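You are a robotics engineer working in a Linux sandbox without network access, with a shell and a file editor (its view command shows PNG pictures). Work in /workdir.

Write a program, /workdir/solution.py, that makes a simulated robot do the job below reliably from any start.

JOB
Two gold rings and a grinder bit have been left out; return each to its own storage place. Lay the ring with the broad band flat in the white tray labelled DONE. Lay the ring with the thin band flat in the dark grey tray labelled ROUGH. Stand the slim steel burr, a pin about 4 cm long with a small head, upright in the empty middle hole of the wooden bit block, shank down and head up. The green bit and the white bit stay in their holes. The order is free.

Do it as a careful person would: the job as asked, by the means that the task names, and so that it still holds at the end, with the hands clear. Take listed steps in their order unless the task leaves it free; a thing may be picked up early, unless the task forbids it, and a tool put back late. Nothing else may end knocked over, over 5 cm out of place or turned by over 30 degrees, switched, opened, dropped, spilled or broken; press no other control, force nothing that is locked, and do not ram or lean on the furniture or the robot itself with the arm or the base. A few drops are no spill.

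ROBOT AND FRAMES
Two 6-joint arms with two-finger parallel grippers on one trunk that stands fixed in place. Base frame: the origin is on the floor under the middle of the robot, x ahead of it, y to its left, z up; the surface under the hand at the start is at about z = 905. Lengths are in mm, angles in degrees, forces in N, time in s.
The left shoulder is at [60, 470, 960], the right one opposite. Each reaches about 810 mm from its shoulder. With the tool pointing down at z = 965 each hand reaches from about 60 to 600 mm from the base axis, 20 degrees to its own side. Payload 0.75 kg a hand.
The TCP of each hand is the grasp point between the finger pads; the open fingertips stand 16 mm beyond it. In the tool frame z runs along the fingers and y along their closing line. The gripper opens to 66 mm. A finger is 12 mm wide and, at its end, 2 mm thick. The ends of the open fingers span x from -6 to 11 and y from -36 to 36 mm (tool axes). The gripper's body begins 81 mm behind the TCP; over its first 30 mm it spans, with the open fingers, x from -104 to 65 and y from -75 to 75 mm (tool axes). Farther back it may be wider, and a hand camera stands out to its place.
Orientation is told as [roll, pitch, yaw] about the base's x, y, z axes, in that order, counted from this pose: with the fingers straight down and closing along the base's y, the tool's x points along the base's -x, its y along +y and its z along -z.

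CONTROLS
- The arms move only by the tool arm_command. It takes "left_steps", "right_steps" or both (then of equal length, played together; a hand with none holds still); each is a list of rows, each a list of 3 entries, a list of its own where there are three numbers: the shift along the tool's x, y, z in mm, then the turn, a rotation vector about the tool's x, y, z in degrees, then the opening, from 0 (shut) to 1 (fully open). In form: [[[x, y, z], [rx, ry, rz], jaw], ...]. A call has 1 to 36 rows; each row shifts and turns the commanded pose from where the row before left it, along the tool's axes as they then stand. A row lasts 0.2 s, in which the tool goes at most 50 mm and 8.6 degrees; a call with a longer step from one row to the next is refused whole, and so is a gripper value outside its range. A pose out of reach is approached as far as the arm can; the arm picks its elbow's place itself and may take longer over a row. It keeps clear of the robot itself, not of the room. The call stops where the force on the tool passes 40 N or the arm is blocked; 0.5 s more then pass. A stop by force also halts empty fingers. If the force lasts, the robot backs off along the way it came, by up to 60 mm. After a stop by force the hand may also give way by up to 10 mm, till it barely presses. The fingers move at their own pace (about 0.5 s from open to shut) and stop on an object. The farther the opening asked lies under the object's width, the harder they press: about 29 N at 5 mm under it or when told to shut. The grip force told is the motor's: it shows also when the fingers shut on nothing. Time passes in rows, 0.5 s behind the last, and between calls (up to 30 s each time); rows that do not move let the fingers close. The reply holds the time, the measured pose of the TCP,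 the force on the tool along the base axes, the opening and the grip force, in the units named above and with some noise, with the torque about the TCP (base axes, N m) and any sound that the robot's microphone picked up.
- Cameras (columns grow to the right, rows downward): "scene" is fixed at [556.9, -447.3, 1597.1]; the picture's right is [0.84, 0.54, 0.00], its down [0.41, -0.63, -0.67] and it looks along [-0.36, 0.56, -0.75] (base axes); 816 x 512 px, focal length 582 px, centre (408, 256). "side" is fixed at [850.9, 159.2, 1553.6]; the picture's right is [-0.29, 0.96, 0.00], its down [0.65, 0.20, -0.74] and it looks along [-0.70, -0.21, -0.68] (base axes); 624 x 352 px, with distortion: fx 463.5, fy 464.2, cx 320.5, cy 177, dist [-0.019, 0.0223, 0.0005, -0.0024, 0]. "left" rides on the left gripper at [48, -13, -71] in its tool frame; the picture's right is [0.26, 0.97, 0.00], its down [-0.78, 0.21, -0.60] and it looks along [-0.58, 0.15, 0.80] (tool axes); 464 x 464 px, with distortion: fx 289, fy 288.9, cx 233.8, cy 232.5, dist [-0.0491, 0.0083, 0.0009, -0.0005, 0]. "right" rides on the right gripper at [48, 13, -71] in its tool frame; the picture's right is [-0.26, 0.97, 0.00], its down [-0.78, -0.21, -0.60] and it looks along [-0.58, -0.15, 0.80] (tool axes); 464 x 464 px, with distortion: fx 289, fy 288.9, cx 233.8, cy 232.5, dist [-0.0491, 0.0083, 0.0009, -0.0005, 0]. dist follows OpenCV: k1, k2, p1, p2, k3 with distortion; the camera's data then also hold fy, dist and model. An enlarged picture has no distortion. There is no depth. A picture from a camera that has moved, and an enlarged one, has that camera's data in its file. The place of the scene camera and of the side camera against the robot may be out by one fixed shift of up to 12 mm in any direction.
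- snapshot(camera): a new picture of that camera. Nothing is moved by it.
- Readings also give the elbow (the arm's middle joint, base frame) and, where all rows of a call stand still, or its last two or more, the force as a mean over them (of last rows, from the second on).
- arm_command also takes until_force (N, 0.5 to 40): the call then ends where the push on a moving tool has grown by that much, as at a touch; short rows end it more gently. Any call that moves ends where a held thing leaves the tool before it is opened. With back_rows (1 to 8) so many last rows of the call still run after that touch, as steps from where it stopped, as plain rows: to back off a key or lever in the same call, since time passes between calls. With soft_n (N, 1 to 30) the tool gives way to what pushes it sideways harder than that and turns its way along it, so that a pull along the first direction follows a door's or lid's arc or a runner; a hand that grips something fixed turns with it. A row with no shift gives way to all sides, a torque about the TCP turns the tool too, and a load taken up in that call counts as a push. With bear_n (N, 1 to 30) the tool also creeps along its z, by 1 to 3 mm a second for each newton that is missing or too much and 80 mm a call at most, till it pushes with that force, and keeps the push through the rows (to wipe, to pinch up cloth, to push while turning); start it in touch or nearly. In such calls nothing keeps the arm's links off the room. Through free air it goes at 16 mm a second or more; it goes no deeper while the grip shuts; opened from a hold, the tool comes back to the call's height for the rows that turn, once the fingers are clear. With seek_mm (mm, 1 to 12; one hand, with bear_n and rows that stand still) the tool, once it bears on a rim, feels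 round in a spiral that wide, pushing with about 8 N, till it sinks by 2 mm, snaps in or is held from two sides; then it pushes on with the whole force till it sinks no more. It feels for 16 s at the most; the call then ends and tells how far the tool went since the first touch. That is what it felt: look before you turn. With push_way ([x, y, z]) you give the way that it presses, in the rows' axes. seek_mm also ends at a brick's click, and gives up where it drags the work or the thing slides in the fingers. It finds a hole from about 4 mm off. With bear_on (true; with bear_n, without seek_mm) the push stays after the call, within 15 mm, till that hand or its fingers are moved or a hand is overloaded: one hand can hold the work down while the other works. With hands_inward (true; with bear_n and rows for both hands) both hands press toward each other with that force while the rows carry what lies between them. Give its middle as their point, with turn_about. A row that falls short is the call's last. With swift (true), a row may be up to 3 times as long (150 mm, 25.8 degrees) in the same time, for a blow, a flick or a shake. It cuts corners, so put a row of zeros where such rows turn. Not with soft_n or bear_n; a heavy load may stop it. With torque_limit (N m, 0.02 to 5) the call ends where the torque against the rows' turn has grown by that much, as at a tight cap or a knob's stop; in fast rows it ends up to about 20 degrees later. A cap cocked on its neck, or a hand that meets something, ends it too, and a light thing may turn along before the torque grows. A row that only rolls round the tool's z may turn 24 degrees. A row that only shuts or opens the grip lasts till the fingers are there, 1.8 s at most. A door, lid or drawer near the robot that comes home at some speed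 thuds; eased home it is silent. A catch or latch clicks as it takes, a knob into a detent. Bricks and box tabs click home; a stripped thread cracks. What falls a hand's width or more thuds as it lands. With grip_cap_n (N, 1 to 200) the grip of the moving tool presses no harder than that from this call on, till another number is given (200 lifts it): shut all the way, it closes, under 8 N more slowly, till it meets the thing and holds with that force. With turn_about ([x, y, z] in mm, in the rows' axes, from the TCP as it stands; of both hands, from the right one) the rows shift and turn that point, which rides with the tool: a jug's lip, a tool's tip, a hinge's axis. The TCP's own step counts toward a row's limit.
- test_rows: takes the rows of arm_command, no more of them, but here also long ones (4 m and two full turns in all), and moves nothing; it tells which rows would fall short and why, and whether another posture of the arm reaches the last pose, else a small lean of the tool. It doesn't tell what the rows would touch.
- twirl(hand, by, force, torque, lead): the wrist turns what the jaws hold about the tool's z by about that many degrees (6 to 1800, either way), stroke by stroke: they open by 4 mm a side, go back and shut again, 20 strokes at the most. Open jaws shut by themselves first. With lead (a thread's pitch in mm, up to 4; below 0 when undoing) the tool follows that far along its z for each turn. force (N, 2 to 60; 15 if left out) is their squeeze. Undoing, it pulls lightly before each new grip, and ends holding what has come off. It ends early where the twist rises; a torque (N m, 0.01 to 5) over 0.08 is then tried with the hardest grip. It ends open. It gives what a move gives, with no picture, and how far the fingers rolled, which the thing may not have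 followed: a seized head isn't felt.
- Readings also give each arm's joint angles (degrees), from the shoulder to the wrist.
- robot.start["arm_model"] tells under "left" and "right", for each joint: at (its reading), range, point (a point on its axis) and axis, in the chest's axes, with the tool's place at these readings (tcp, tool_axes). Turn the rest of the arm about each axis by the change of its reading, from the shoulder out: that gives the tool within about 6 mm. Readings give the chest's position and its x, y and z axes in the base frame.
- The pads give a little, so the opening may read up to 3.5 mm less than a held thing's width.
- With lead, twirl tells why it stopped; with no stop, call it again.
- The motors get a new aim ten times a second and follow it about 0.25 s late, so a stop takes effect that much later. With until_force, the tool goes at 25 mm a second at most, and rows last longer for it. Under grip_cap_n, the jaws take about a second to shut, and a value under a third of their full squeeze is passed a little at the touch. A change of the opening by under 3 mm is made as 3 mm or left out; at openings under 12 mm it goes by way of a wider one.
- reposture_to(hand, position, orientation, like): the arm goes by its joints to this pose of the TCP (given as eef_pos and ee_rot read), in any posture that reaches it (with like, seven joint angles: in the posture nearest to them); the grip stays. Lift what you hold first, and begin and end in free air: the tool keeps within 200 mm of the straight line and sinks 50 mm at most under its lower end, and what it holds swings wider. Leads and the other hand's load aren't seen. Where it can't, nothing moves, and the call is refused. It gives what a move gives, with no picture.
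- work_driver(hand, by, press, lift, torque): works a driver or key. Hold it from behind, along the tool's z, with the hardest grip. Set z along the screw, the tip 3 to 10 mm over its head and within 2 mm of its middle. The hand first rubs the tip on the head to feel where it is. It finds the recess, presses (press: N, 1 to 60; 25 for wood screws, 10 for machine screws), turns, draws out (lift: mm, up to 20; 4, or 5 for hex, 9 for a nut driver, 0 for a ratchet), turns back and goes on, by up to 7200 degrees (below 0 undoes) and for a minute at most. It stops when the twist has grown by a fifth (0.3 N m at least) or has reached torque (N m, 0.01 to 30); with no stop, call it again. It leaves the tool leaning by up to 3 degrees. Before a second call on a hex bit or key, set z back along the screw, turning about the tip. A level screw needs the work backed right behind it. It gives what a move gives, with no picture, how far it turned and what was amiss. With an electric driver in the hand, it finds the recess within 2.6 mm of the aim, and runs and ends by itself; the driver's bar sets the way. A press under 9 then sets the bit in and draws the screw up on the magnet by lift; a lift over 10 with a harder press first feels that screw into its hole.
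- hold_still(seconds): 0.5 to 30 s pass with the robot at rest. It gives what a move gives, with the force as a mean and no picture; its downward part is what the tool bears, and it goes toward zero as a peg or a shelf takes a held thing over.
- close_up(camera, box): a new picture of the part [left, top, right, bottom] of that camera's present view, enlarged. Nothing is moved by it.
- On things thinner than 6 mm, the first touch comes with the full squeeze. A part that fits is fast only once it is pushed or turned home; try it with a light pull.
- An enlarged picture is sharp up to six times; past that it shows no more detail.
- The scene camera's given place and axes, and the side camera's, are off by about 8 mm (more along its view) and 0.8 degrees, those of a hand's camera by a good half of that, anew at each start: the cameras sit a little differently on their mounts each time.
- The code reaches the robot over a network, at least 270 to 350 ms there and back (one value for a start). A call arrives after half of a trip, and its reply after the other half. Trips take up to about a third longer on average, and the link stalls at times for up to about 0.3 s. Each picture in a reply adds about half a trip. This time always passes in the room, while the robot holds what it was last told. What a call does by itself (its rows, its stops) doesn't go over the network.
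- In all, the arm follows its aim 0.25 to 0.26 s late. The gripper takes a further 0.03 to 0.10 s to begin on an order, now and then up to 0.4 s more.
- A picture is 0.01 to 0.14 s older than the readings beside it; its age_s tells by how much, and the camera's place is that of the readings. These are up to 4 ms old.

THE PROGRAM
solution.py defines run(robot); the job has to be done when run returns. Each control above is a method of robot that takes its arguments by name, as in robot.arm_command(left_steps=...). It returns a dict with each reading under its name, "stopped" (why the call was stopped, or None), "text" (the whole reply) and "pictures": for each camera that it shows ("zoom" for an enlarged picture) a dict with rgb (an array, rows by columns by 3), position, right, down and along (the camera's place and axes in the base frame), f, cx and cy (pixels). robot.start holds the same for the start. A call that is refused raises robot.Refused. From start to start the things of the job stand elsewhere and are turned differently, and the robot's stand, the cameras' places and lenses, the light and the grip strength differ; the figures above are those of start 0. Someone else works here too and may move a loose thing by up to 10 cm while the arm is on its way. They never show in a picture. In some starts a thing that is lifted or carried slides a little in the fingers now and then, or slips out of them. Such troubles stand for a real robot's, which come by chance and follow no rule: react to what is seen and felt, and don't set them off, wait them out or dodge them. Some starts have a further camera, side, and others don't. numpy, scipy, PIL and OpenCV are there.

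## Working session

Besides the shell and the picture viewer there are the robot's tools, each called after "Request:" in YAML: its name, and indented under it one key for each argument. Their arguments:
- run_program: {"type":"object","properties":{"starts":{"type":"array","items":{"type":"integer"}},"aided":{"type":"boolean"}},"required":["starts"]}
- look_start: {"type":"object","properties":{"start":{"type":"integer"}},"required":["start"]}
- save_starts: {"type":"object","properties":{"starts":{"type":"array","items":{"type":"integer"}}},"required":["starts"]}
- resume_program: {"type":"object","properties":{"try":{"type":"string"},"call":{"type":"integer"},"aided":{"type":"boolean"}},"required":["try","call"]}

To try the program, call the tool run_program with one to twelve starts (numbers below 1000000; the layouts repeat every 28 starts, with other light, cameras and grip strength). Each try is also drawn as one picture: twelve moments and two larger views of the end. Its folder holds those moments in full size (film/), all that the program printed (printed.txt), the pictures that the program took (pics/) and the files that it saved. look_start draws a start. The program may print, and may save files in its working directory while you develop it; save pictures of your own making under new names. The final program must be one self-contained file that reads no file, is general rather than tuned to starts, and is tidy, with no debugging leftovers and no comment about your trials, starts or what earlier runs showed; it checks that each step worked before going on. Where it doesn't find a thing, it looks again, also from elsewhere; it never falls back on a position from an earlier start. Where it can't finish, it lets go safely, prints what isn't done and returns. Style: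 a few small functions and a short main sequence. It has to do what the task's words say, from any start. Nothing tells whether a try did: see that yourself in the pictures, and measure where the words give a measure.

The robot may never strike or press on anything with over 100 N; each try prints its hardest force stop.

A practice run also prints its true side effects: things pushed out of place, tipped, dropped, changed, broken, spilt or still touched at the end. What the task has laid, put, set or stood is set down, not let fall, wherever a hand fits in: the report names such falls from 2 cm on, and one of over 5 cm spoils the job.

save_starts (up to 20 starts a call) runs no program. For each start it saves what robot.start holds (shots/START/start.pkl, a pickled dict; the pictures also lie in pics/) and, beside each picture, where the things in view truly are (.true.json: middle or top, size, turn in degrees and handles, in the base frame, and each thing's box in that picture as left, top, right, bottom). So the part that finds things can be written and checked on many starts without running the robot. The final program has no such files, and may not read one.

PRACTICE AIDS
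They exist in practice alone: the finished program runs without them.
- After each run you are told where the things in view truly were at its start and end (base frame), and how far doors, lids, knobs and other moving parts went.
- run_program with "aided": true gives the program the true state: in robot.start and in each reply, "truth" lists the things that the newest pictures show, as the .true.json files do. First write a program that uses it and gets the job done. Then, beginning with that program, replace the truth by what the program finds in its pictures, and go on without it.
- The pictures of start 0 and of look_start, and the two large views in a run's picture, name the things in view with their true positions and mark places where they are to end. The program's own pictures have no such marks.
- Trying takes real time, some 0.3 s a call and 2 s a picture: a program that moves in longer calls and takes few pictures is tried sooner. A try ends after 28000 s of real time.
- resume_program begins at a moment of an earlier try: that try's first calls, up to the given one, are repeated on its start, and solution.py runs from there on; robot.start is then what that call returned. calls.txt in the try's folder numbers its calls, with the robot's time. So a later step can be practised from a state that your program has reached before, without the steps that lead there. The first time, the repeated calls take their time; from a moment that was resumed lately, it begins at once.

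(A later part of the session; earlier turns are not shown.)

Request:
run_program:
  starts: [0,4,6]
  aided: true

```text
start 0: the program ran to its end; ended at 121 s after 77 calls; force stops 0; side effects: none; picture: runs/007_start0/film.png
truly, at the start (base frame, mm): broad cast ring middle [262.0, 132.0, 908.0], turned 68.0 degrees; white ring tray top [378.0, 236.0, 908.0], turned -33.0 degrees; rough ring middle [304.0, 18.0, 907.0], turned -85.0 degrees; grey ring tray top [414.0, 20.0, 908.0], turned -82.0 degrees; steel burr bit middle [339.0, -100.0, 908.0], turned 90.0 degrees; bit block middle hole top [443.0, -192.0, 915.0], turned -136.0 degrees; white ring tray middle [378.0, 236.0, 913.0], turned -33.0 degrees; white felt bob middle [421.0, -213.0, 935.0], turned -137.0 degrees; grey ring tray middle [414.0, 20.0, 913.0], turned -82.0 degrees; green rubber point middle [463.0, -171.0, 936.0], turned -136.0 degrees; wooden bit block middle [443.0, -192.0, 915.0], turned -136.0 degrees; wooden ring stick middle [518.0, 60.0, 916.0], turned 94.0 degrees; blow gun trigger middle [522.0, -213.0, 914.0], turned to -0.0 degrees (shut 0.0, open 14.0); yellow polishing cloth middle [602.0, 202.0, 906.0], its own corners [[690.0, 118.0, 906.0], [686.0, 285.0, 907.0], [519.0, 283.0, 908.0], [522.0, 117.0, 906.0]], 100% lying open; blue blow gun middle [546.0, -185.0, 914.0], turned 90.0 degrees; red rouge bar middle [600.0, -10.0, 916.0], turned 100.0 degrees
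truly, at the end (base frame, mm): broad cast ring middle [262.0, 132.0, 908.0], turned 68.0 degrees; white ring tray top [378.0, 236.0, 908.0], turned -33.0 degrees; rough ring middle [304.0, 18.0, 907.0], turned -85.0 degrees; grey ring tray top [414.0, 20.0, 908.0], turned -82.0 degrees; steel burr bit middle [339.0, -100.0, 908.0], turned 90.0 degrees; bit block middle hole top [443.0, -192.0, 915.0], turned -136.0 degrees; white ring tray middle [378.0, 236.0, 913.0], turned -33.0 degrees; white felt bob middle [421.0, -213.0, 935.0], turned -137.0 degrees; wooden bit block middle [443.0, -192.0, 915.0], turned -136.0 degrees; green rubber point middle [463.0, -171.0, 936.0], turned -136.0 degrees; red air cock middle [558.0, -520.0, 967.0], turned to 90.0 degrees (shut 0.0, open 90.0); bench scale tare button middle [534.0, 525.0, 924.0], slid to -0.0 (shut 0.0, open 2.0); blow gun trigger middle [522.0, -213.0, 914.0], turned to -0.0 degrees (shut 0.0, open 14.0); blue blow gun middle [546.0, -185.0, 914.0], turned 90.0 degrees; blue blow gun hose middle [618.0, -298.0, 910.0]; yellow polishing cloth middle [602.0, 202.0, 906.0], its own corners [[690.0, 118.0, 906.0], [686.0, 285.0, 907.0], [519.0, 283.0, 908.0], [522.0, 117.0, 906.0]], 100% lying open
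truly, parts that move: blow gun trigger turns from 0 (shut) to 14 (open) degrees: -0 at the start, -0 to -0 on the way, -0 at the end; bench scale tare button slides from 0 (shut) to 2 (open) mm: -0 at the start, -0 to -0 on the way, -0 at the end; red air cock turns from 0 (shut) to 90 (open) degrees: 90 at the start, 90 to 90 on the way, 90 at the end; press ram slides from 0 (shut) to 42 (open) mm: 0 at the start, 0 to 0 on the way, 0 at the end

start 4: the program ran to its end; ended at 119 s after 77 calls; force stops 0; side effects: none; picture: runs/007_start4/film.png
truly, at the start (base frame, mm): broad cast ring middle [348.0, 95.0, 908.0], turned -103.0 degrees; white ring tray top [352.0, 249.0, 908.0], turned 132.0 degrees; rough ring middle [336.0, -53.0, 907.0], turned -91.0 degrees; grey ring tray top [432.0, 7.0, 908.0], turned 2.0 degrees; steel burr bit middle [389.0, -100.0, 908.0], turned 90.0 degrees; bit block middle hole top [366.0, -191.0, 915.0], turned 107.0 degrees; white felt bob middle [357.0, -162.0, 935.0], turned 107.0 degrees; green rubber point middle [375.0, -218.0, 936.0], turned 107.0 degrees; wooden bit block middle [366.0, -191.0, 915.0], turned 107.0 degrees; white ring tray middle [352.0, 249.0, 913.0], turned 132.0 degrees; grey ring tray middle [432.0, 7.0, 913.0], turned 2.0 degrees; wooden ring stick middle [568.0, 60.0, 916.0], turned 94.0 degrees; blow gun trigger middle [572.0, -213.0, 914.0], turned to -0.0 degrees (shut 0.0, open 14.0); blue blow gun middle [596.0, -185.0, 914.0], turned 90.0 degrees; red rouge bar middle [650.0, -10.0, 916.0], turned 100.0 degrees; yellow polishing cloth middle [652.0, 203.0, 906.0], its own corners [[740.0, 118.0, 906.0], [736.0, 286.0, 907.0], [569.0, 284.0, 908.0], [572.0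, 117.0, 906.0]], 100% lying open
truly, at the end (base frame, mm): broad cast ring middle [348.0, 95.0, 908.0], turned -103.0 degrees; white ring tray top [352.0, 249.0, 908.0], turned 132.0 degrees; rough ring middle [336.0, -53.0, 907.0], turned -91.0 degrees; grey ring tray top [432.0, 7.0, 908.0], turned 2.0 degrees; steel burr bit middle [389.0, -100.0, 908.0], turned 90.0 degrees; bit block middle hole top [366.0, -191.0, 915.0], turned 107.0 degrees; white ring tray middle [352.0, 249.0, 913.0], turned 132.0 degrees; green rubber point middle [375.0, -218.0, 936.0], turned 107.0 degrees; wooden bit block middle [366.0, -191.0, 915.0], turned 107.0 degrees; white felt bob middle [357.0, -162.0, 935.0], turned 107.0 degrees; bench scale tare button middle [584.0, 525.0, 924.0], slid to -0.0 (shut 0.0, open 2.0); red air cock middle [608.0, -520.0, 967.0], turned to 90.0 degrees (shut 0.0, open 90.0); blow gun trigger middle [572.0, -213.0, 914.0], turned to -0.0 degrees (shut 0.0, open 14.0); blue blow gun middle [596.0, -185.0, 914.0], turned 90.0 degrees
truly, parts that move: blow gun trigger turns from 0 (shut) to 14 (open) degrees: -0 at the start, -0 to -0 on the way, -0 at the end; bench scale tare button slides from 0 (shut) to 2 (open) mm: -0 at the start, -0 to -0 on the way, -0 at the end; red air cock turns from 0 (shut) to 90 (open) degrees: 90 at the start, 90 to 90 on the way, 90 at the end

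start 6: the program ran to its end; ended at 117 s after 76 calls; force stops 0; side effects: none; picture: runs/007_start6/film.png
truly, at the start (base frame, mm): broad cast ring middle [342.0, 54.0, 908.0], turned -52.0 degrees; white ring tray top [354.0, 338.0, 908.0], turned -147.0 degrees; rough ring middle [320.0, 6.0, 907.0], turned 119.0 degrees; grey ring tray top [440.0, 50.0, 908.0], turned 90.0 degrees; steel burr bit middle [339.0, -50.0, 908.0], turned 90.0 degrees; bit block middle hole top [452.0, -168.0, 915.0], turned 142.0 degrees; white felt bob middle [428.0, -149.0, 935.0], turned 142.0 degrees; grey ring tray middle [440.0, 50.0, 913.0], turned 90.0 degrees; wooden bit block middle [452.0, -168.0, 915.0], turned 142.0 degrees; green rubber point middle [475.0, -185.0, 936.0], turned 142.0 degrees; white ring tray middle [354.0, 338.0, 913.0], turned -147.0 degrees; wooden ring stick middle [518.0, 110.0, 916.0], turned 94.0 degrees; blow gun trigger middle [522.0, -163.0, 914.0], turned to -0.0 degrees (shut 0.0, open 14.0); blue blow gun middle [546.0, -135.0, 914.0], turned 90.0 degrees; red rouge bar middle [600.0, 40.0, 916.0], turned 100.0 degrees; yellow polishing cloth middle [602.0, 252.0, 906.0], its own corners [[690.0, 168.0, 906.0], [686.0, 335.0, 907.0], [519.0, 333.0, 908.0], [522.0, 167.0, 906.0]], 100% lying open
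truly, at the end (base frame, mm): broad cast ring middle [342.0, 54.0, 908.0], turned -52.0 degrees; white ring tray top [354.0, 338.0, 908.0], turned -147.0 degrees; rough ring middle [320.0, 6.0, 907.0], turned 119.0 degrees; grey ring tray top [440.0, 50.0, 908.0], turned 90.0 degrees; steel burr bit middle [339.0, -50.0, 908.0], turned 90.0 degrees; bit block middle hole top [452.0, -168.0, 915.0], turned 142.0 degrees; white ring tray middle [354.0, 338.0, 913.0], turned -147.0 degrees; white felt bob middle [428.0, -149.0, 935.0], turned 142.0 degrees; green rubber point middle [475.0, -185.0, 936.0], turned 142.0 degrees; wooden bit block middle [452.0, -168.0, 915.0], turned 142.0 degrees; red air cock middle [558.0, -470.0, 967.0], turned to 90.0 degrees (shut 0.0, open 90.0); blow gun trigger middle [522.0, -163.0, 914.0], turned to -0.0 degrees (shut 0.0, open 14.0); blue blow gun middle [546.0, -135.0, 914.0], turned 90.0 degrees; yellow polishing cloth middle [602.0, 252.0, 906.0], its own corners [[690.0, 168.0, 906.0], [686.0, 335.0, 907.0], [519.0, 333.0, 908.0], [522.0, 167.0, 906.0]], 100% lying open; grey ring tray middle [440.0, 50.0, 913.0], turned 90.0 degrees; blue blow gun hose middle [618.0, -248.0, 910.0]
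truly, parts that move: blow gun trigger turns from 0 (shut) to 14 (open) degrees: -0 at the start, -0 to -0 on the way, -0 at the end; bench scale tare button slides from 0 (shut) to 2 (open) mm: -0 at the start, -0 to -0 on the way, -0 at the end; red air cock turns from 0 (shut) to 90 (open) degrees: 90 at the start, 90 to 90 on the way, 90 at the end; press ram slides from 0 (shut) to 42 (open) mm: 0 at the start, 0 to 0 on the way, 0 at the end; cotton polishing mop turns from 0 (shut) to 360 (open) degrees: 0 at the start, 0 to 0 on the way, 0 at the end
```

```bash
cd /workdir; cat runs/007_start0/log.txt; grep -v "nudge\|move" runs/007_start{4,6}/log.txt -h
```

```text
move err [-2.6  -0.03 -2.1 ]
move err [-0.27  0.33  1.2 ]
move err [-0.5   1.49  2.4 ]
move err [-1.25 -0.43 -1.86]
left mounts [[-5.31 -0.91  3.42]
 [-5.22 -1.    3.32]
 [-6.05 -0.9   3.34]
 [-5.21 -1.08  3.31]]
[ 1.54 -0.27  2.49 -1.36] [59, 108, 124, 79, 12, 102] [[ 0.22  0.05 -0.15  0.92 -0.07  0.86]
 [-0.5  -0.33 -0.02  0.32  0.7   0.6 ]
 [ 0.17 -0.01  0.26 -0.25 -1.02 -1.13]
 [ 0.11  0.28 -0.08 -0.99  0.39 -0.35]]
move err [-1.25 -0.5   0.33]
  nudge [ 0.19  0.59 -0.95] [-0.02  0.07 -0.04]
  nudge [-0.39 -0.45 -0.16] [ 0.    0.   -0.08]
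  nudge [ 0.4   0.47 -0.75] [-0.02 -0.05 -0.04]
  nudge [ 0.03 -0.78  0.64] [ 0.   -0.12 -0.08]
  nudge [0.61 0.04 0.54] [-0.02 -0.12 -0.04]
  nudge [-0.81 -0.21 -0.15] [ 0.   -0.08  0.  ]
move err [-0.86 -1.23  0.31]
move err [-0.9   0.19  1.6 ]
move err [ 0.02 -0.5  -0.69]
move err [ 0.98  1.39 -3.16]
right mounts [[1.88 2.28 1.95]
 [1.83 2.3  2.06]
 [1.88 2.2  2.05]
 [2.02 2.21 1.57]]
[ 0.35 -2.28 -0.77 -5.4 ] [70, 79, 105, 83, 9, 97] [[ 0.14 -0.23  0.3   2.58  0.69  0.3 ]
 [ 0.64 -0.29 -0.13 -0.54  0.73  0.18]
 [-0.16  0.22 -0.34 -0.86 -0.26  0.01]
 [-0.62  0.3   0.16 -1.18 -1.15 -0.52]]
move err [-0.71  0.6  -1.29]
  nudge [ 1.08 -0.19 -5.19] [-0.02 -0.07  0.04]
  nudge [-1.72 -2.42 -4.45] [ 0.   -0.13  0.08]
  nudge [1.14 2.8  1.29] [-0.02 -0.09  0.04]
  nudge [ 2.1   1.43 -2.29] [-0.04 -0.16  0.08]
  nudge [ 0.95  0.53 -3.17] [-0.02 -0.23  0.12]
  nudge [ 0.2   2.13 -3.29] [ 0.   -0.29  0.16]
move err [-1.43  1.2  -0.09]
  nudge [ 0.67 -0.4  -0.39] [-0.02 -0.03  0.02]
  nudge [ 0.07 -0.4   0.11] [ 0.   -0.09  0.04]
  nudge [ 0.47 -0.    0.31] [ 0.02 -0.04  0.  ]
  nudge [-0.36 -0.45 -0.78] [ 0.04 -0.04  0.04]
  nudge [0.5  0.18 0.51] [ 0.04 -0.05  0.  ]
  nudge [-0.56 -0.35 -0.58] [ 0.05 -0.05  0.04]
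real time 128 cpu 5
left mounts [[  1.82  -2.55   5.32]
 [  2.79  -1.32   7.81]
 [-13.61   5.02  19.82]
 [  2.68  -1.45   7.92]]
[ 0.87 -0.19 -2.   -2.25] [4, 111, 116, 77, 13, 99] [[ 0.16  0.05 -0.18  0.08  0.2  -0.69]
 [ 0.2  -0.04  0.04  0.87  0.8  -0.02]
 [ 0.17 -0.03  0.13 -0.45 -1.15  0.44]
 [-0.53  0.02  0.   -0.5   0.15  0.26]]
right mounts [[-3.91 -4.05  5.86]
 [ 3.93 -7.62 -5.4 ]
 [-3.86 -4.    5.74]
 [-3.82 -3.98  5.75]]
[ 1.48 -0.75  0.07 -4.84] [6, 79, 99, 80, 9, 101] [[ 0.09 -0.36  0.13  0.71  0.85  0.43]
 [ 0.3   0.18 -0.03 -0.48 -0.15 -0.02]
 [-0.07  0.19 -0.24 -0.16 -0.48 -0.66]
 [-0.31 -0.02  0.15 -0.06 -0.22  0.23]]
real time 125 cpu 4
left mounts [[ 0.46 -0.5  -2.3 ]
 [ 0.53 -0.77 -2.89]
 [ 0.52 -0.39 -2.31]
 [ 0.28 -0.46 -2.02]]
[-1.    1.96 -0.24  3.92] [33, 94, 144, 60, 24, 122] [[-0.23  0.36  0.25 -1.94  0.31 -0.68]
 [ 0.75  0.11 -0.13  0.24  0.76  0.9 ]
 [-0.08 -0.25 -0.21  0.89  0.88  0.13]
 [-0.44 -0.21  0.1   0.81 -1.95 -0.33]]
right mounts [[  0.45   0.26  -1.37]
 [  0.4    0.36  -1.37]
 [  0.32   0.23  -1.09]
 [-17.58 -12.26  23.1 ]]
[ 3.74  1.32 -2.11  0.21] [46, 96, 95, 90, 2, 114] [[ 0.31 -0.02 -0.02 -0.77  1.97  0.46]
 [-0.43  0.57  0.01 -0.75 -0.43 -0.  ]
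 [-0.05  0.03  0.07  0.07 -1.71 -0.19]
 [ 0.19 -0.58 -0.06  1.45  0.17 -0.27]]
real time 123 cpu 4
```

```bash
cd /workdir && ls && ls dev runs && cat dev/core.py
```

```text
dev
log.txt
out
pics
runs
shots
solution.py
start0
dev:
a2.py
a3.py
a4.py
a5.py
a6.py
base.py
core.py
e1.py
e2.py
e3.py
e4.py
e5.py
mont.py
spy.py
summ.py

runs:
003_start0
004_start0
004_start2
004_start4
005_start0
005_start4
005_start6
006_start0
007_start0
007_start4
007_start6
import itertools

import cv2
import numpy as np
from scipy.optimize import least_squares
from scipy.spatial.transform import Rotation

BENCH = 905.0                        # height of the bench top
UP = np.array([0.0, 0.0, 1.0])
DOWN_POSE = np.diag([-1.0, 1.0, -1.0])
TIP = np.array([2.5, 0.0, 16.0])     # middle of the fingers' ends, tool frame
TIP_HALF = 5.0                       # half the width of a finger's end
FULL_OPEN = 66.0
JOINTS = [0, 1, 3, 4, 5, 6]          # the readings' entries that are real joints
FRICTION = np.radians([0.22, 0.80, 0.48, 0, 0, 0])   # how far a joint trails its command


class Trouble(Exception):
    """A step did not work out."""


# ---------------------------------------------------------------- geometry

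def unit(v):
    return v / np.linalg.norm(v, axis=-1, keepdims=True)


def turn(vector):
    """Rotation matrix of a rotation vector in degrees."""
    return cv2.Rodrigues(np.radians(np.asarray(vector, float)))[0]


def turn_of(matrix):
    return Rotation.from_matrix(matrix).as_rotvec(degrees=True)


def way(heading):
    return np.array([np.cos(np.radians(heading)), np.sin(np.radians(heading)), 0.0])


def heading_of(v):
    return np.degrees(np.arctan2(v[1], v[0]))


def wrap(angle, period=360.0):
    return (angle + period / 2) % period - period / 2


def at_height(point, height):
    return np.array([point[0], point[1], BENCH + height])


def tool_axes(heading, lean=0.0):
    """The fingers lean from straight down toward the heading; the camera is on their rear side."""
    return turn(heading * UP) @ turn([0, -lean, 0]) @ DOWN_POSE


def grid(us, vs):
    return np.stack(np.meshgrid(us, vs, indexing="ij"), -1)


class View:
    """A picture with its camera; `hidden` holds convex bodies (corner lists) that block it."""

    def __init__(self, picture, place, axes, hidden=()):
        self.rgb, self.place, self.axes = picture["rgb"], place, axes
        self.focal = np.array([picture["f"], picture.get("fy", picture["f"])])
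        self.centre = np.array([picture["cx"], picture["cy"]])
        self.k1, self.k2 = picture.get("dist", [0, 0])[:2]
        self.free = np.ones(self.rgb.shape[:2], np.uint8)
        for corners in hidden:
            outline = np.clip(self.pixels(corners, False), -2e4, 2e4).astype(np.int32)
            cv2.fillConvexPoly(self.free, cv2.convexHull(outline), 0)

    def lens(self, xy):
        r2 = np.minimum((xy ** 2).sum(-1, keepdims=True), 2.0)
        return 1 + self.k1 * r2 + self.k2 * r2 ** 2

    def pixels(self, points, distort=True):
        d = (points - self.place) @ self.axes
        xy = d[..., :2] / np.maximum(d[..., 2:], 1.0)
        return self.centre + self.focal * xy * (self.lens(xy) if distort else 1)

    def rays(self, pixels):
        seen = xy = (pixels - self.centre) / self.focal
        for _ in range(4):
            xy = seen / self.lens(xy)
        return unit(np.concatenate([xy, np.ones_like(xy[..., :1])], -1) @ self.axes.T)

    def sample(self, points):
        """Colours at a grid of points, and which of them are in sight."""
        uv = (self.pixels(points) - 0.5).astype(np.float32)
        rgb = cv2.remap(self.rgb.astype(np.float32), uv, None, cv2.INTER_LINEAR, borderMode=cv2.BORDER_REPLICATE)
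        return rgb, cv2.remap(self.free, uv, None, cv2.INTER_NEAREST) > 0


class Plan:
    """A view redrawn from above at one height: rows run along x, columns along y."""

    def __init__(self, view, middle, half, step):
        half = np.broadcast_to(half, 2)
        self.step, self.origin = step, np.array([middle[0] - half[0], middle[1] - half[1], middle[2]])
        self.points = self.point(grid(*[np.arange(int(2 * h / step) + 1) for h in half]))
        self.rgb, self.seen = view.sample(self.points)
        self.log = np.log(self.rgb + 8)

    def point(self, index):
        index = np.asarray(index, float)
        return self.origin + np.concatenate([index * self.step, 0 * index[..., :1]], -1)


def hit(place, rays, z):
    return place + rays * (z - place[..., 2:]) / rays[..., 2:]


def blur(image, sigma):
    return cv2.GaussianBlur(np.asarray(image, np.float32), (0, 0), sigma)


def shrink(mask, radius):
    return cv2.erode(mask.astype(np.uint8), np.ones((2 * radius + 1,) * 2, np.uint8)) > 0


def peak(scores):
    """Sub-pixel index and value of a map's highest point."""
    index = np.array(np.unravel_index(np.argmax(scores), scores.shape))
    top, fine = scores[tuple(index)], index.astype(float)
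    for axis, step in enumerate(np.eye(scores.ndim, dtype=int)):
        if 0 < index[axis] < scores.shape[axis] - 1:
            low, high = scores[tuple(index - step)], scores[tuple(index + step)]
            fine[axis] += 0.5 * (high - low) / max(2 * top - low - high, 1e-9)
    return fine, top


# ---------------------------------------------------------------- the arms

class Chain:
    """Kinematics of one arm in the frame of its readings."""

    def __init__(self, start, name):
        model, chest = start["arm_model"][name], np.array(start["chest position"])
        self.home = np.radians(np.array(model["at"])[JOINTS])
        self.limits = np.radians(np.array(model["range"])[JOINTS])
        self.points = np.array(model["point"])[JOINTS] + chest
        self.axes = unit(np.array(model["axis"])[JOINTS])
        self.tcp = np.array(model["tcp"]) + chest
        self.tool = Rotation.from_matrix(np.array(model["tool_axes"]).T).as_matrix()

    def pose(self, joints):
        """TCP, tool axes and Jacobian."""
        rot, shift, axes, points = np.eye(3), np.zeros(3), [], []
        for axis, point, angle in zip(self.axes, self.points, joints - self.home):
            axes.append(rot @ axis)
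            points.append(rot @ point + shift)
            rot = rot @ cv2.Rodrigues(axis * angle)[0]
            shift = points[-1] - rot @ point
        tcp, axes = rot @ self.tcp + shift, np.array(axes)
        return tcp, rot @ self.tool, np.vstack([np.cross(axes, tcp - np.array(points)).T, axes.T])

    def solve(self, tcp, axes, joints):
        """The posture nearest to `joints` that has this pose, or None."""
        for _ in range(25):
            now, now_axes, jacobian = self.pose(joints)
            error = np.r_[tcp - now, np.radians(turn_of(axes @ now_axes.T))]
            if np.abs(error * [1, 1, 1, 300, 300, 300]).max() < 0.01:
                return joints
            step = np.linalg.lstsq(jacobian, error, rcond=None)[0]
            joints = joints + step / max(1.0, np.abs(step).max() / 0.3)
        return None

    def easy(self, joints):
        """Is the posture well inside the ranges, with neither elbow nor wrist straight?"""
        if joints is None:
            return False
        room = np.minimum(joints - self.limits[:, 0], self.limits[:, 1] - joints)
        return np.degrees(room).min() > 4 and np.degrees(joints[[2, 4]]).min() > 18


class Hand:
    """One arm with its camera. Places are those of the fingertips, corrected by the calibration."""

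    def __init__(self, robot, name):
        self.robot, self.name, self.side = robot, name, 1 if name == "left" else -1
        self.chain = Chain(robot.start, name)
        self.shoulder = self.chain.points[1]
        self.bias, self.offset = np.eye(3), np.zeros(3)
        self.jaw, self.trim = FULL_OPEN, np.zeros(6)
        self.read(robot.start)
        self.commanded = self.tcp, self.read_axes
        camera = robot.start["pictures"][name]
        self.picture = camera
        self.given_mount = self.read_axes.T @ (camera["position"] - self.tcp)
        self.mount = self.given_mount
        self.mount_axes = self.read_axes.T @ camera_axes(camera)

    def read(self, reply):
        self.tcp = np.array(reply[self.name + "_eef_pos"])
        self.read_axes = Rotation.from_euler("xyz", reply[self.name + "_ee_rot"], degrees=True).as_matrix() @ DOWN_POSE
        self.joints = np.radians(np.array(reply[self.name + "_joint angles"])[JOINTS])
        self.opening = reply[self.name + "_opening"]

    @property
    def axes(self):
        return self.bias @ self.read_axes

    @property
    def tip(self):
        return self.tcp + self.offset + self.axes @ TIP

    def posture(self, tip, axes, near):
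        return self.chain.solve(tip - self.offset - axes @ TIP, self.bias.T @ axes, near)

    def send(self, postures, jaw=None):
        self.jaw = self.jaw if jaw is None else jaw
        rows = []
        for joints in postures:
            (before, before_axes), self.commanded = self.commanded, self.chain.pose(joints)[:2]
            rows.append([(before_axes.T @ (self.commanded[0] - before)).tolist(),
                         turn_of(before_axes.T @ self.commanded[1]).tolist(), self.jaw / FULL_OPEN])
        self.play(rows)

    def play(self, rows):
        for first in range(0, len(rows), 36):
            reply = self.robot.arm_command(**{self.name + "_steps": rows[first:first + 36]})
            self.read(reply)
            if reply["stopped"]:
                self.commanded = self.tcp, self.read_axes
                raise Trouble(f"the {self.name} arm stopped: {reply['stopped']}")

    def move(self, tip, axes=None, jaw=None, pace=30.0):
        """A straight move, each joint being led by what its friction makes it trail."""
        axes = self.goal_axes if axes is None else axes
        swing = turn_of(axes @ self.axes.T)
        count = int(max(np.linalg.norm(tip - self.tip) / pace, np.linalg.norm(swing) / 5.5)) + 1
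        path = [self.joints]
        for part in np.linspace(0, 1, count + 1)[1:]:
            path.append(self.posture(self.tip + part * (tip - self.tip), turn(part * swing) @ self.axes, path[-1]))
            if path[-1] is None:
                raise Trouble(f"the {self.name} arm does not reach {tip.round()}")
        led = [now + np.clip(10 * (now - before), -FRICTION, FRICTION) for before, now in zip(path, path[1:])]
        self.goal_axes, self.trim = axes, np.zeros(6)
        self.send(led + [led[-1], path[-1]], jaw)

    def nudge(self, tip):
        """One step of fine positioning: lean on the first three joints, then let them rest."""
        wrist = self.posture(tip, self.goal_axes, self.joints)
        now = self.chain.solve(self.tcp, self.read_axes, self.joints)
        if wrist is None or now is None:
            raise Trouble(f"the {self.name} arm does not reach {tip.round()}")
        step = np.r_[np.linalg.solve(self.chain.pose(now)[2][:3, :3], tip - self.tip), 0, 0, 0]
        rest = np.r_[now[:3], wrist[3:]] + step + self.trim
        led = rest + np.clip(12 * step, -FRICTION, FRICTION)
        self.trim = np.clip(self.trim + np.clip(step, -FRICTION / 12, FRICTION / 12), -FRICTION / 2, FRICTION / 2)
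        self.send([led, led, led, rest])

    def settle(self, tip, within, tries=8):
        for _ in range(tries):
            if np.linalg.norm(tip - self.tip) < within:
                break
            self.nudge(tip)

    def grip(self, opening):
        self.jaw = opening
        self.play([[[0, 0, 0], [0, 0, 0], opening / FULL_OPEN]] * 3)

    def view_of(self, picture):
        """The picture with its camera placed by the calibration and the fingers masked."""
        read_axes = camera_axes(picture) @ self.mount_axes.T
        tcp = picture["position"] - read_axes @ self.given_mount + self.offset
        axes = self.bias @ read_axes
        fingers = [tcp + (TIP + finger(self.opening, side, 1.0)) @ axes.T for side in (-1, 1)]
        view = View(picture, tcp + axes @ self.mount, axes @ self.mount_axes, fingers)
        view.tcp, view.tool = tcp, axes
        return view

    def look(self, point=None, half=None):
        """A whole picture, or a close-up that shows `half` mm to each side of the point."""
        if point is None:
            return self.view_of(self.robot.snapshot(camera=self.name)["pictures"][self.name])
        place = self.tcp + self.offset + self.axes @ self.mount
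        whole = View(self.picture, place, self.axes @ self.mount_axes)
        size = np.array(whole.rgb.shape[1::-1])
        reach = np.clip(half * whole.focal[0] / ((point - place) @ whole.axes[:, 2]), size.min() / 12, size.min() / 2)
        middle = np.clip(whole.pixels(point), reach, size - reach)
        box = np.r_[middle - reach, middle + reach].round().astype(int).tolist()
        return self.view_of(self.robot.close_up(camera=self.name, box=box)["pictures"]["zoom"])


def camera_axes(picture):
    return Rotation.from_matrix(np.array([picture["right"], picture["down"], picture["along"]]).T).as_matrix()


def finger(opening, side, margin=0.0):
    """Corners of one finger, from the fingertips' middle, in tool axes."""
    return np.array([[x * (half + margin), side * (opening / 2 + y), z]
                     for half, thick, z in ((TIP_HALF, 2, margin), (27, 24, -62))
                     for x in (-1, 1) for y in (-margin, thick + margin)])


# ---------------------------------------------------------------- calibration

def fingertip_rays(hand, view):
    """Rays, in tool axes, to the inner near corners of the two open fingertips."""
    flat = grid(np.arange(-25, 25, 0.1), np.arange(-55, 55, 0.1))
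    points = np.concatenate([flat, np.full_like(flat[..., :1], TIP[2])], -1)
    grey = view.sample(view.tcp + points @ view.tool.T)[0].mean(-1)
    rays = []
    for side in (-1, 1):
        black = np.median(grey[:60, ::-side][:, :30])
        dark = grey < black + 0.35 * (np.median(grey[300:]) - black)
        labels = cv2.connectedComponents(dark.astype(np.uint8))[1]
        own = labels == np.bincount(labels[:60, ::-side][:, :30].ravel()).argmax()
        own &= dark & (side * flat[..., 1] > 15)
        if not own.any():
            return None
        corner = points[own][np.argmax(points[own] @ [1, -0.6 * side, 0])]
        rays.append(unit(corner - hand.mount))
    return rays


def calibrate_mount(hand, views):
    """Place the camera in the tool frame by where it sees the fingertips."""
    corners = [TIP + [TIP_HALF, side * hand.opening / 2, 0] for side in (-1, 1)]
    mounts = []
    for rays in filter(None, (fingertip_rays(hand, view) for view in views)):
        across = [np.eye(3) - np.outer(ray, ray) for ray in rays]
        mounts.append(np.linalg.solve(sum(across), sum(a @ c for a, c in zip(across, corners))))
    return np.array(mounts)


def texture(view):
    """The bench's fine pattern, seen from above, and where that is valid."""
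    plan = Plan(view, [400, 0, BENCH], (200, 500), 1.0)
    grey = plan.log.mean(-1)
    near = np.linalg.norm(plan.points - view.place, axis=-1) < 1.5 * (view.place[2] - BENCH)
    valid = shrink(plan.seen & near & (grey > np.median(grey[plan.seen & near]) - 0.7), 3)
    fine = blur(grey, 1.2) - blur(grey * valid, 7) / (blur(valid, 7) + 1e-3)
    return plan, np.clip(fine, -0.04, 0.04) * valid, valid


def matches(first, second, half=18, reach=22):
    """Pairs of plan points at which two textures show the same patch."""
    (plan, one, valid), (_, two, valid_two) = first, second
    both, edge, pairs = valid & valid_two, half + reach, []
    for i, j in itertools.product(*[range(edge, n - edge, 12) for n in one.shape]):
        patch = np.s_[i - half:i + half, j - half:j + half]
        if both[patch].mean() > 0.85:
            index, score = peak(cv2.matchTemplate(two[i - edge:i + edge, j - edge:j + edge], one[patch], cv2.TM_CCOEFF_NORMED))
            if score > 0.55:
                pairs.append([plan.point([i, j]), plan.point(index - reach + [i, j])])
    return np.array(pairs).reshape(-1, 2, 3)


def calibrate_bias(hand, views):
    """Find the tilt and height error of the readings: the bench must look alike from all places."""
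    textures = [texture(view) for view in views]
    links = [(i, j, matches(textures[i], textures[j])) for i, j in itertools.combinations(range(len(views)), 2)]

    def errors(x):
        each, gaps = x[4:].reshape(-1, 6), []

        def on_bench(k, points):
            view, rot = views[k], turn(x[:3] + each[k, :3])
            place = view.tcp + rot @ (view.place - view.tcp) + each[k, 3:] + x[3] * UP
            return hit(place, (points - view.place) @ rot.T, BENCH)[:, :2]

        for i, j, pairs in links:
            gap = (on_bench(i, pairs[:, 0]) - on_bench(j, pairs[:, 1])).ravel()
            gaps.append(np.sign(gap) * np.sqrt(np.log1p((gap / 0.6) ** 2)))
        return np.r_[np.concatenate(gaps), x[:4] / [4, 4, 4, 8], (each / [0.2, 0.2, 0.2, 0.6, 0.6, 0.6]).ravel()]

    fit = least_squares(errors, np.zeros(4 + 6 * len(views)))
    hand.bias, hand.offset = turn(fit.x[:3]) @ hand.bias, hand.offset + fit.x[3] * UP
    return fit, [len(l[2]) for l in links]
```

```bash
cd /workdir && cat dev/spy.py dev/e5.py dev/mont.py && cat shots/0/pics/*scene*.true.json | head -150
```

```text
import pickle as _pickle, time as _time, traceback as _tb
_out = open("log.txt", "w")
_KEPT = []
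np.set_printoptions(precision=2, suppress=True, linewidth=200)
def say(*a):
    print(*a, file=_out, flush=True)
class Spy:
    def __init__(s, robot):
        s.robot, s.start, s.Refused, s.n, s.truth = robot, robot.start, robot.Refused, 0, robot.start.get("truth")
    def __getattr__(s, name):
        f = getattr(s.robot, name)
        def call(**kw):
            r = f(**kw); s.n += 1
            s.truth = r.get("truth", s.truth)
            if r.get("stopped"): say("   STOP", r["stopped"])
            if "sound" in r["text"] or "hear" in r["text"] or "short" in r["text"]: say("   NOTE", [l for l in r["text"].split("\n") if "sound" in l or "hear" in l or "short" in l])
            return r
        return call
def true_things(things):
    T = {}
    for t in things or []:
        if "centre" in t or t["name"] not in T: T[t["name"]] = t
    return T
def keep(tag, view, **more):
    d = dict(view.__dict__); d["rgb"] = cv2.imencode(".png", view.rgb)[1]; d["free"] = cv2.imencode(".png", view.free)[1]
    _KEPT.append((tag, d, more))
    return view
_run = run
def run(robot):
    t = _time.time()
    try:
        _run(Spy(robot))
    except Exception:
        say(_tb.format_exc()); print(_tb.format_exc()[-600:])
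    say("real time", round(_time.time() - t), "cpu", round(_time.process_time()))
    _pickle.dump(_KEPT, open("views.pkl", "wb"))
def run(robot):
    T=true_things(robot.truth)
    H={n:Hand(robot,n) for n in ('left','right')}
    for h in H.values(): h.move(np.array([260,380*h.side,1075.]),tool_axes(0))
    for h in H.values():
        views=[]
        for x,y in [(250,280),(250,70),(380,150),(380,320)]:
            g=np.array([x,y*h.side,1075.]); h.move(g,tool_axes(0)); say('move err',h.tip-g)
            views.append(h.look())
            keep('raw',views[-1],hand=h.name,mount=h.mount,opening=h.opening)
        m=calibrate_mount(h,views); say(h.name,'mounts',m-h.given_mount)
        h.mount=np.median(m,0)
        def again(v):
            w=View.__new__(View); w.__dict__=dict(v.__dict__); w.place=v.tcp+v.tool@h.mount; return w
        fit,n=calibrate_bias(h,[again(v) for v in views]); say(fit.x[:4],n,fit.x[4:].reshape(-1,6))
        for x,y in [(380,320),(380,150),(250,70),(250,280)]:
            g=np.array([x,y*h.side,1075.]); h.move(g,tool_axes(0))
            v=keep('survey',h.look(),hand=h.name,truth=T)
            for n,half in [('broad cast ring',25),('rough ring',25),('steel burr bit',35),('wooden bit block',70)]:
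                P=np.array(T[n]['centre']); u=v.pixels(P)
                if u.min()>20 and u.max()<444 and v.free[int(u[1]),int(u[0])] and np.linalg.norm(P-v.place)<400: keep('far '+n,h.look(P,half),hand=h.name,truth=T)
        for n in (['broad cast ring'] if h.side>0 else ['rough ring','steel burr bit']):
            P=np.array(T[n]['centre'])
            hd=heading_of(P-h.shoulder)
            try:
                h.move(at_height(P,75),tool_axes(hd,10)); keep('hover '+n,h.look(P,35),hand=h.name,truth=T)
                g=at_height(P,30); h.move(g,tool_axes(hd,0)); say('move err',h.tip-g)
                for i in range(6): h.nudge(g); say('  nudge',h.tip-g,np.degrees(h.trim[:3]))
                keep('near '+n,h.look(P,30),hand=h.name,truth=T)
                h.move(at_height(P,75),tool_axes(hd,10))
            except Trouble as e: say(e)
        h.move(np.array([260,380*h.side,1075.]),tool_axes(0))
import sys,cv2,numpy as np
def mont(ims,cols,out,scale=1,labels=None):
    ims=[cv2.imread(i) if isinstance(i,str) else i for i in ims]
    ims=[cv2.resize(i,None,fx=scale,fy=scale,interpolation=cv2.INTER_AREA if scale<1 else cv2.INTER_CUBIC) for i in ims]
    h=max(i.shape[0] for i in ims);w=max(i.shape[1] for i in ims)
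    rows=(len(ims)+cols-1)//cols
    M=np.zeros((rows*h,cols*w,3),np.uint8)
    for k,i in enumerate(ims):
        if i.ndim==2: i=cv2.cvtColor(i,cv2.COLOR_GRAY2BGR)
        y,x=k//cols*h,k%cols*w
        M[y:y+i.shape[0],x:x+i.shape[1]]=i
        if labels: cv2.putText(M,str(labels[k]),(x+3,y+14),0,0.5,(0,255,255),1)
    cv2.imwrite(out,M)
if __name__=='__main__':
    import os
    mont(sys.argv[4:],int(sys.argv[2]),sys.argv[1],float(sys.argv[3]),[os.path.basename(a)[:-4] for a in sys.argv[4:]])
{"time_s": 0.0, "things": [{"name": "broad cast ring", "centre": [262.0, 132.0, 908.0], "size": [21.0, 19.0, 6.0], "yaw": 68.0, "tilt": 0, "foot_top_z": [905.0, 911.0], "box": [440, 247, 452, 258]}, {"name": "white ring tray", "top": [378.0, 236.0, 908.0], "size": [116.0, 76.0], "yaw": -33.0}, {"name": "rough ring", "centre": [304.0, 18.0, 907.0], "size": [21.0, 19.0, 4.0], "yaw": -85.0, "tilt": 0, "foot_top_z": [905.0, 909.0], "box": [426, 305, 439, 317]}, {"name": "grey ring tray", "top": [414.0, 20.0, 908.0], "size": [116.0, 76.0], "yaw": -82.0}, {"name": "steel burr bit", "centre": [339.0, -100.0, 908.0], "size": [6.0, 6.0, 38.0], "yaw": 90.0, "tilt": 87, "foot_top_z": [903.0, 912.0], "box": [397, 374, 421, 387]}, {"name": "bit block middle hole", "top": [443.0, -192.0, 915.0], "size": [4.0, 4.0], "yaw": -136.0}, {"name": "white ring tray", "centre": [378.0, 236.0, 913.0], "size": [140.0, 100.0, 16.0], "yaw": -33.0, "tilt": 0, "foot_top_z": [905.0, 921.0], "box": [494, 203, 587, 277]}, {"name": "white felt bob", "centre": [421.0, -213.0, 935.0], "size": [10.0, 10.0, 40.0], "yaw": -137.0, "tilt": 0, "foot_top_z": [915.0, 955.0], "box": [413, 465, 421, 479]}, {"name": "grey ring tray", "centre": [414.0, 20.0, 913.0], "size": [140.0, 100.0, 16.0], "yaw": -82.0, "tilt": 0, "foot_top_z":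 [905.0, 921.0], "box": [450, 293, 546, 391]}, {"name": "green rubber point", "centre": [463.0, -171.0, 936.0], "size": [6.0, 6.0, 41.0], "yaw": -136.0, "tilt": 4, "foot_top_z": [915.0, 956.0], "box": [463, 455, 469, 470]}, {"name": "wooden bit block", "centre": [443.0, -192.0, 915.0], "size": [90.0, 40.0, 20.0], "yaw": -136.0, "tilt": 0, "foot_top_z": [905.0, 925.0], "box": [402, 451, 482, 502]}, {"name": "wooden ring stick", "centre": [518.0, 60.0, 916.0], "size": [200.0, 22.0, 22.0], "yaw": 94.0, "tilt": 9, "foot_top_z": [903.0, 928.0], "box": [548, 302, 603, 416]}, {"name": "blow gun trigger", "centre": [522.0, -213.0, 914.0], "handles": [[518.0, -226.0, 914.0]], "moves": "turns", "axis": [0.0, 0.0, 1.0], "pivot": [528.0, -187.0, 914.0], "now": -0.0, "shut_open": [0.0, 14.0]}, {"name": "yellow polishing cloth", "centre": [602.0, 202.0, 906.0], "corners": [[519.0, 283.0, 908.0], [522.0, 117.0, 906.0], [690.0, 118.0, 906.0], [686.0, 285.0, 907.0]], "top_z": 908.0, "own_corners": [[690.0, 118.0, 906.0], [686.0, 285.0, 907.0], [519.0, 283.0, 908.0], [522.0, 117.0, 906.0]], "lies_open": 1.0, "box": [595, 257, 738, 385]}, {"name": "blue blow gun", "centre": [546.0, -185.0, 914.0], "size": [174.0, 41.0, 18.0], "yaw": 90.0, "tilt": 0, "foot_top_z": [905.0, 923.0], "box": [507, 464, 567, 512]}, {"name": "red rouge bar", "centre": [600.0, -10.0, 916.0], "size": [75.0, 26.0, 22.0], "yaw": 100.0, "tilt": 0, "foot_top_z": [905.0, 927.0], "box": [603, 392, 636, 454]}]}
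```

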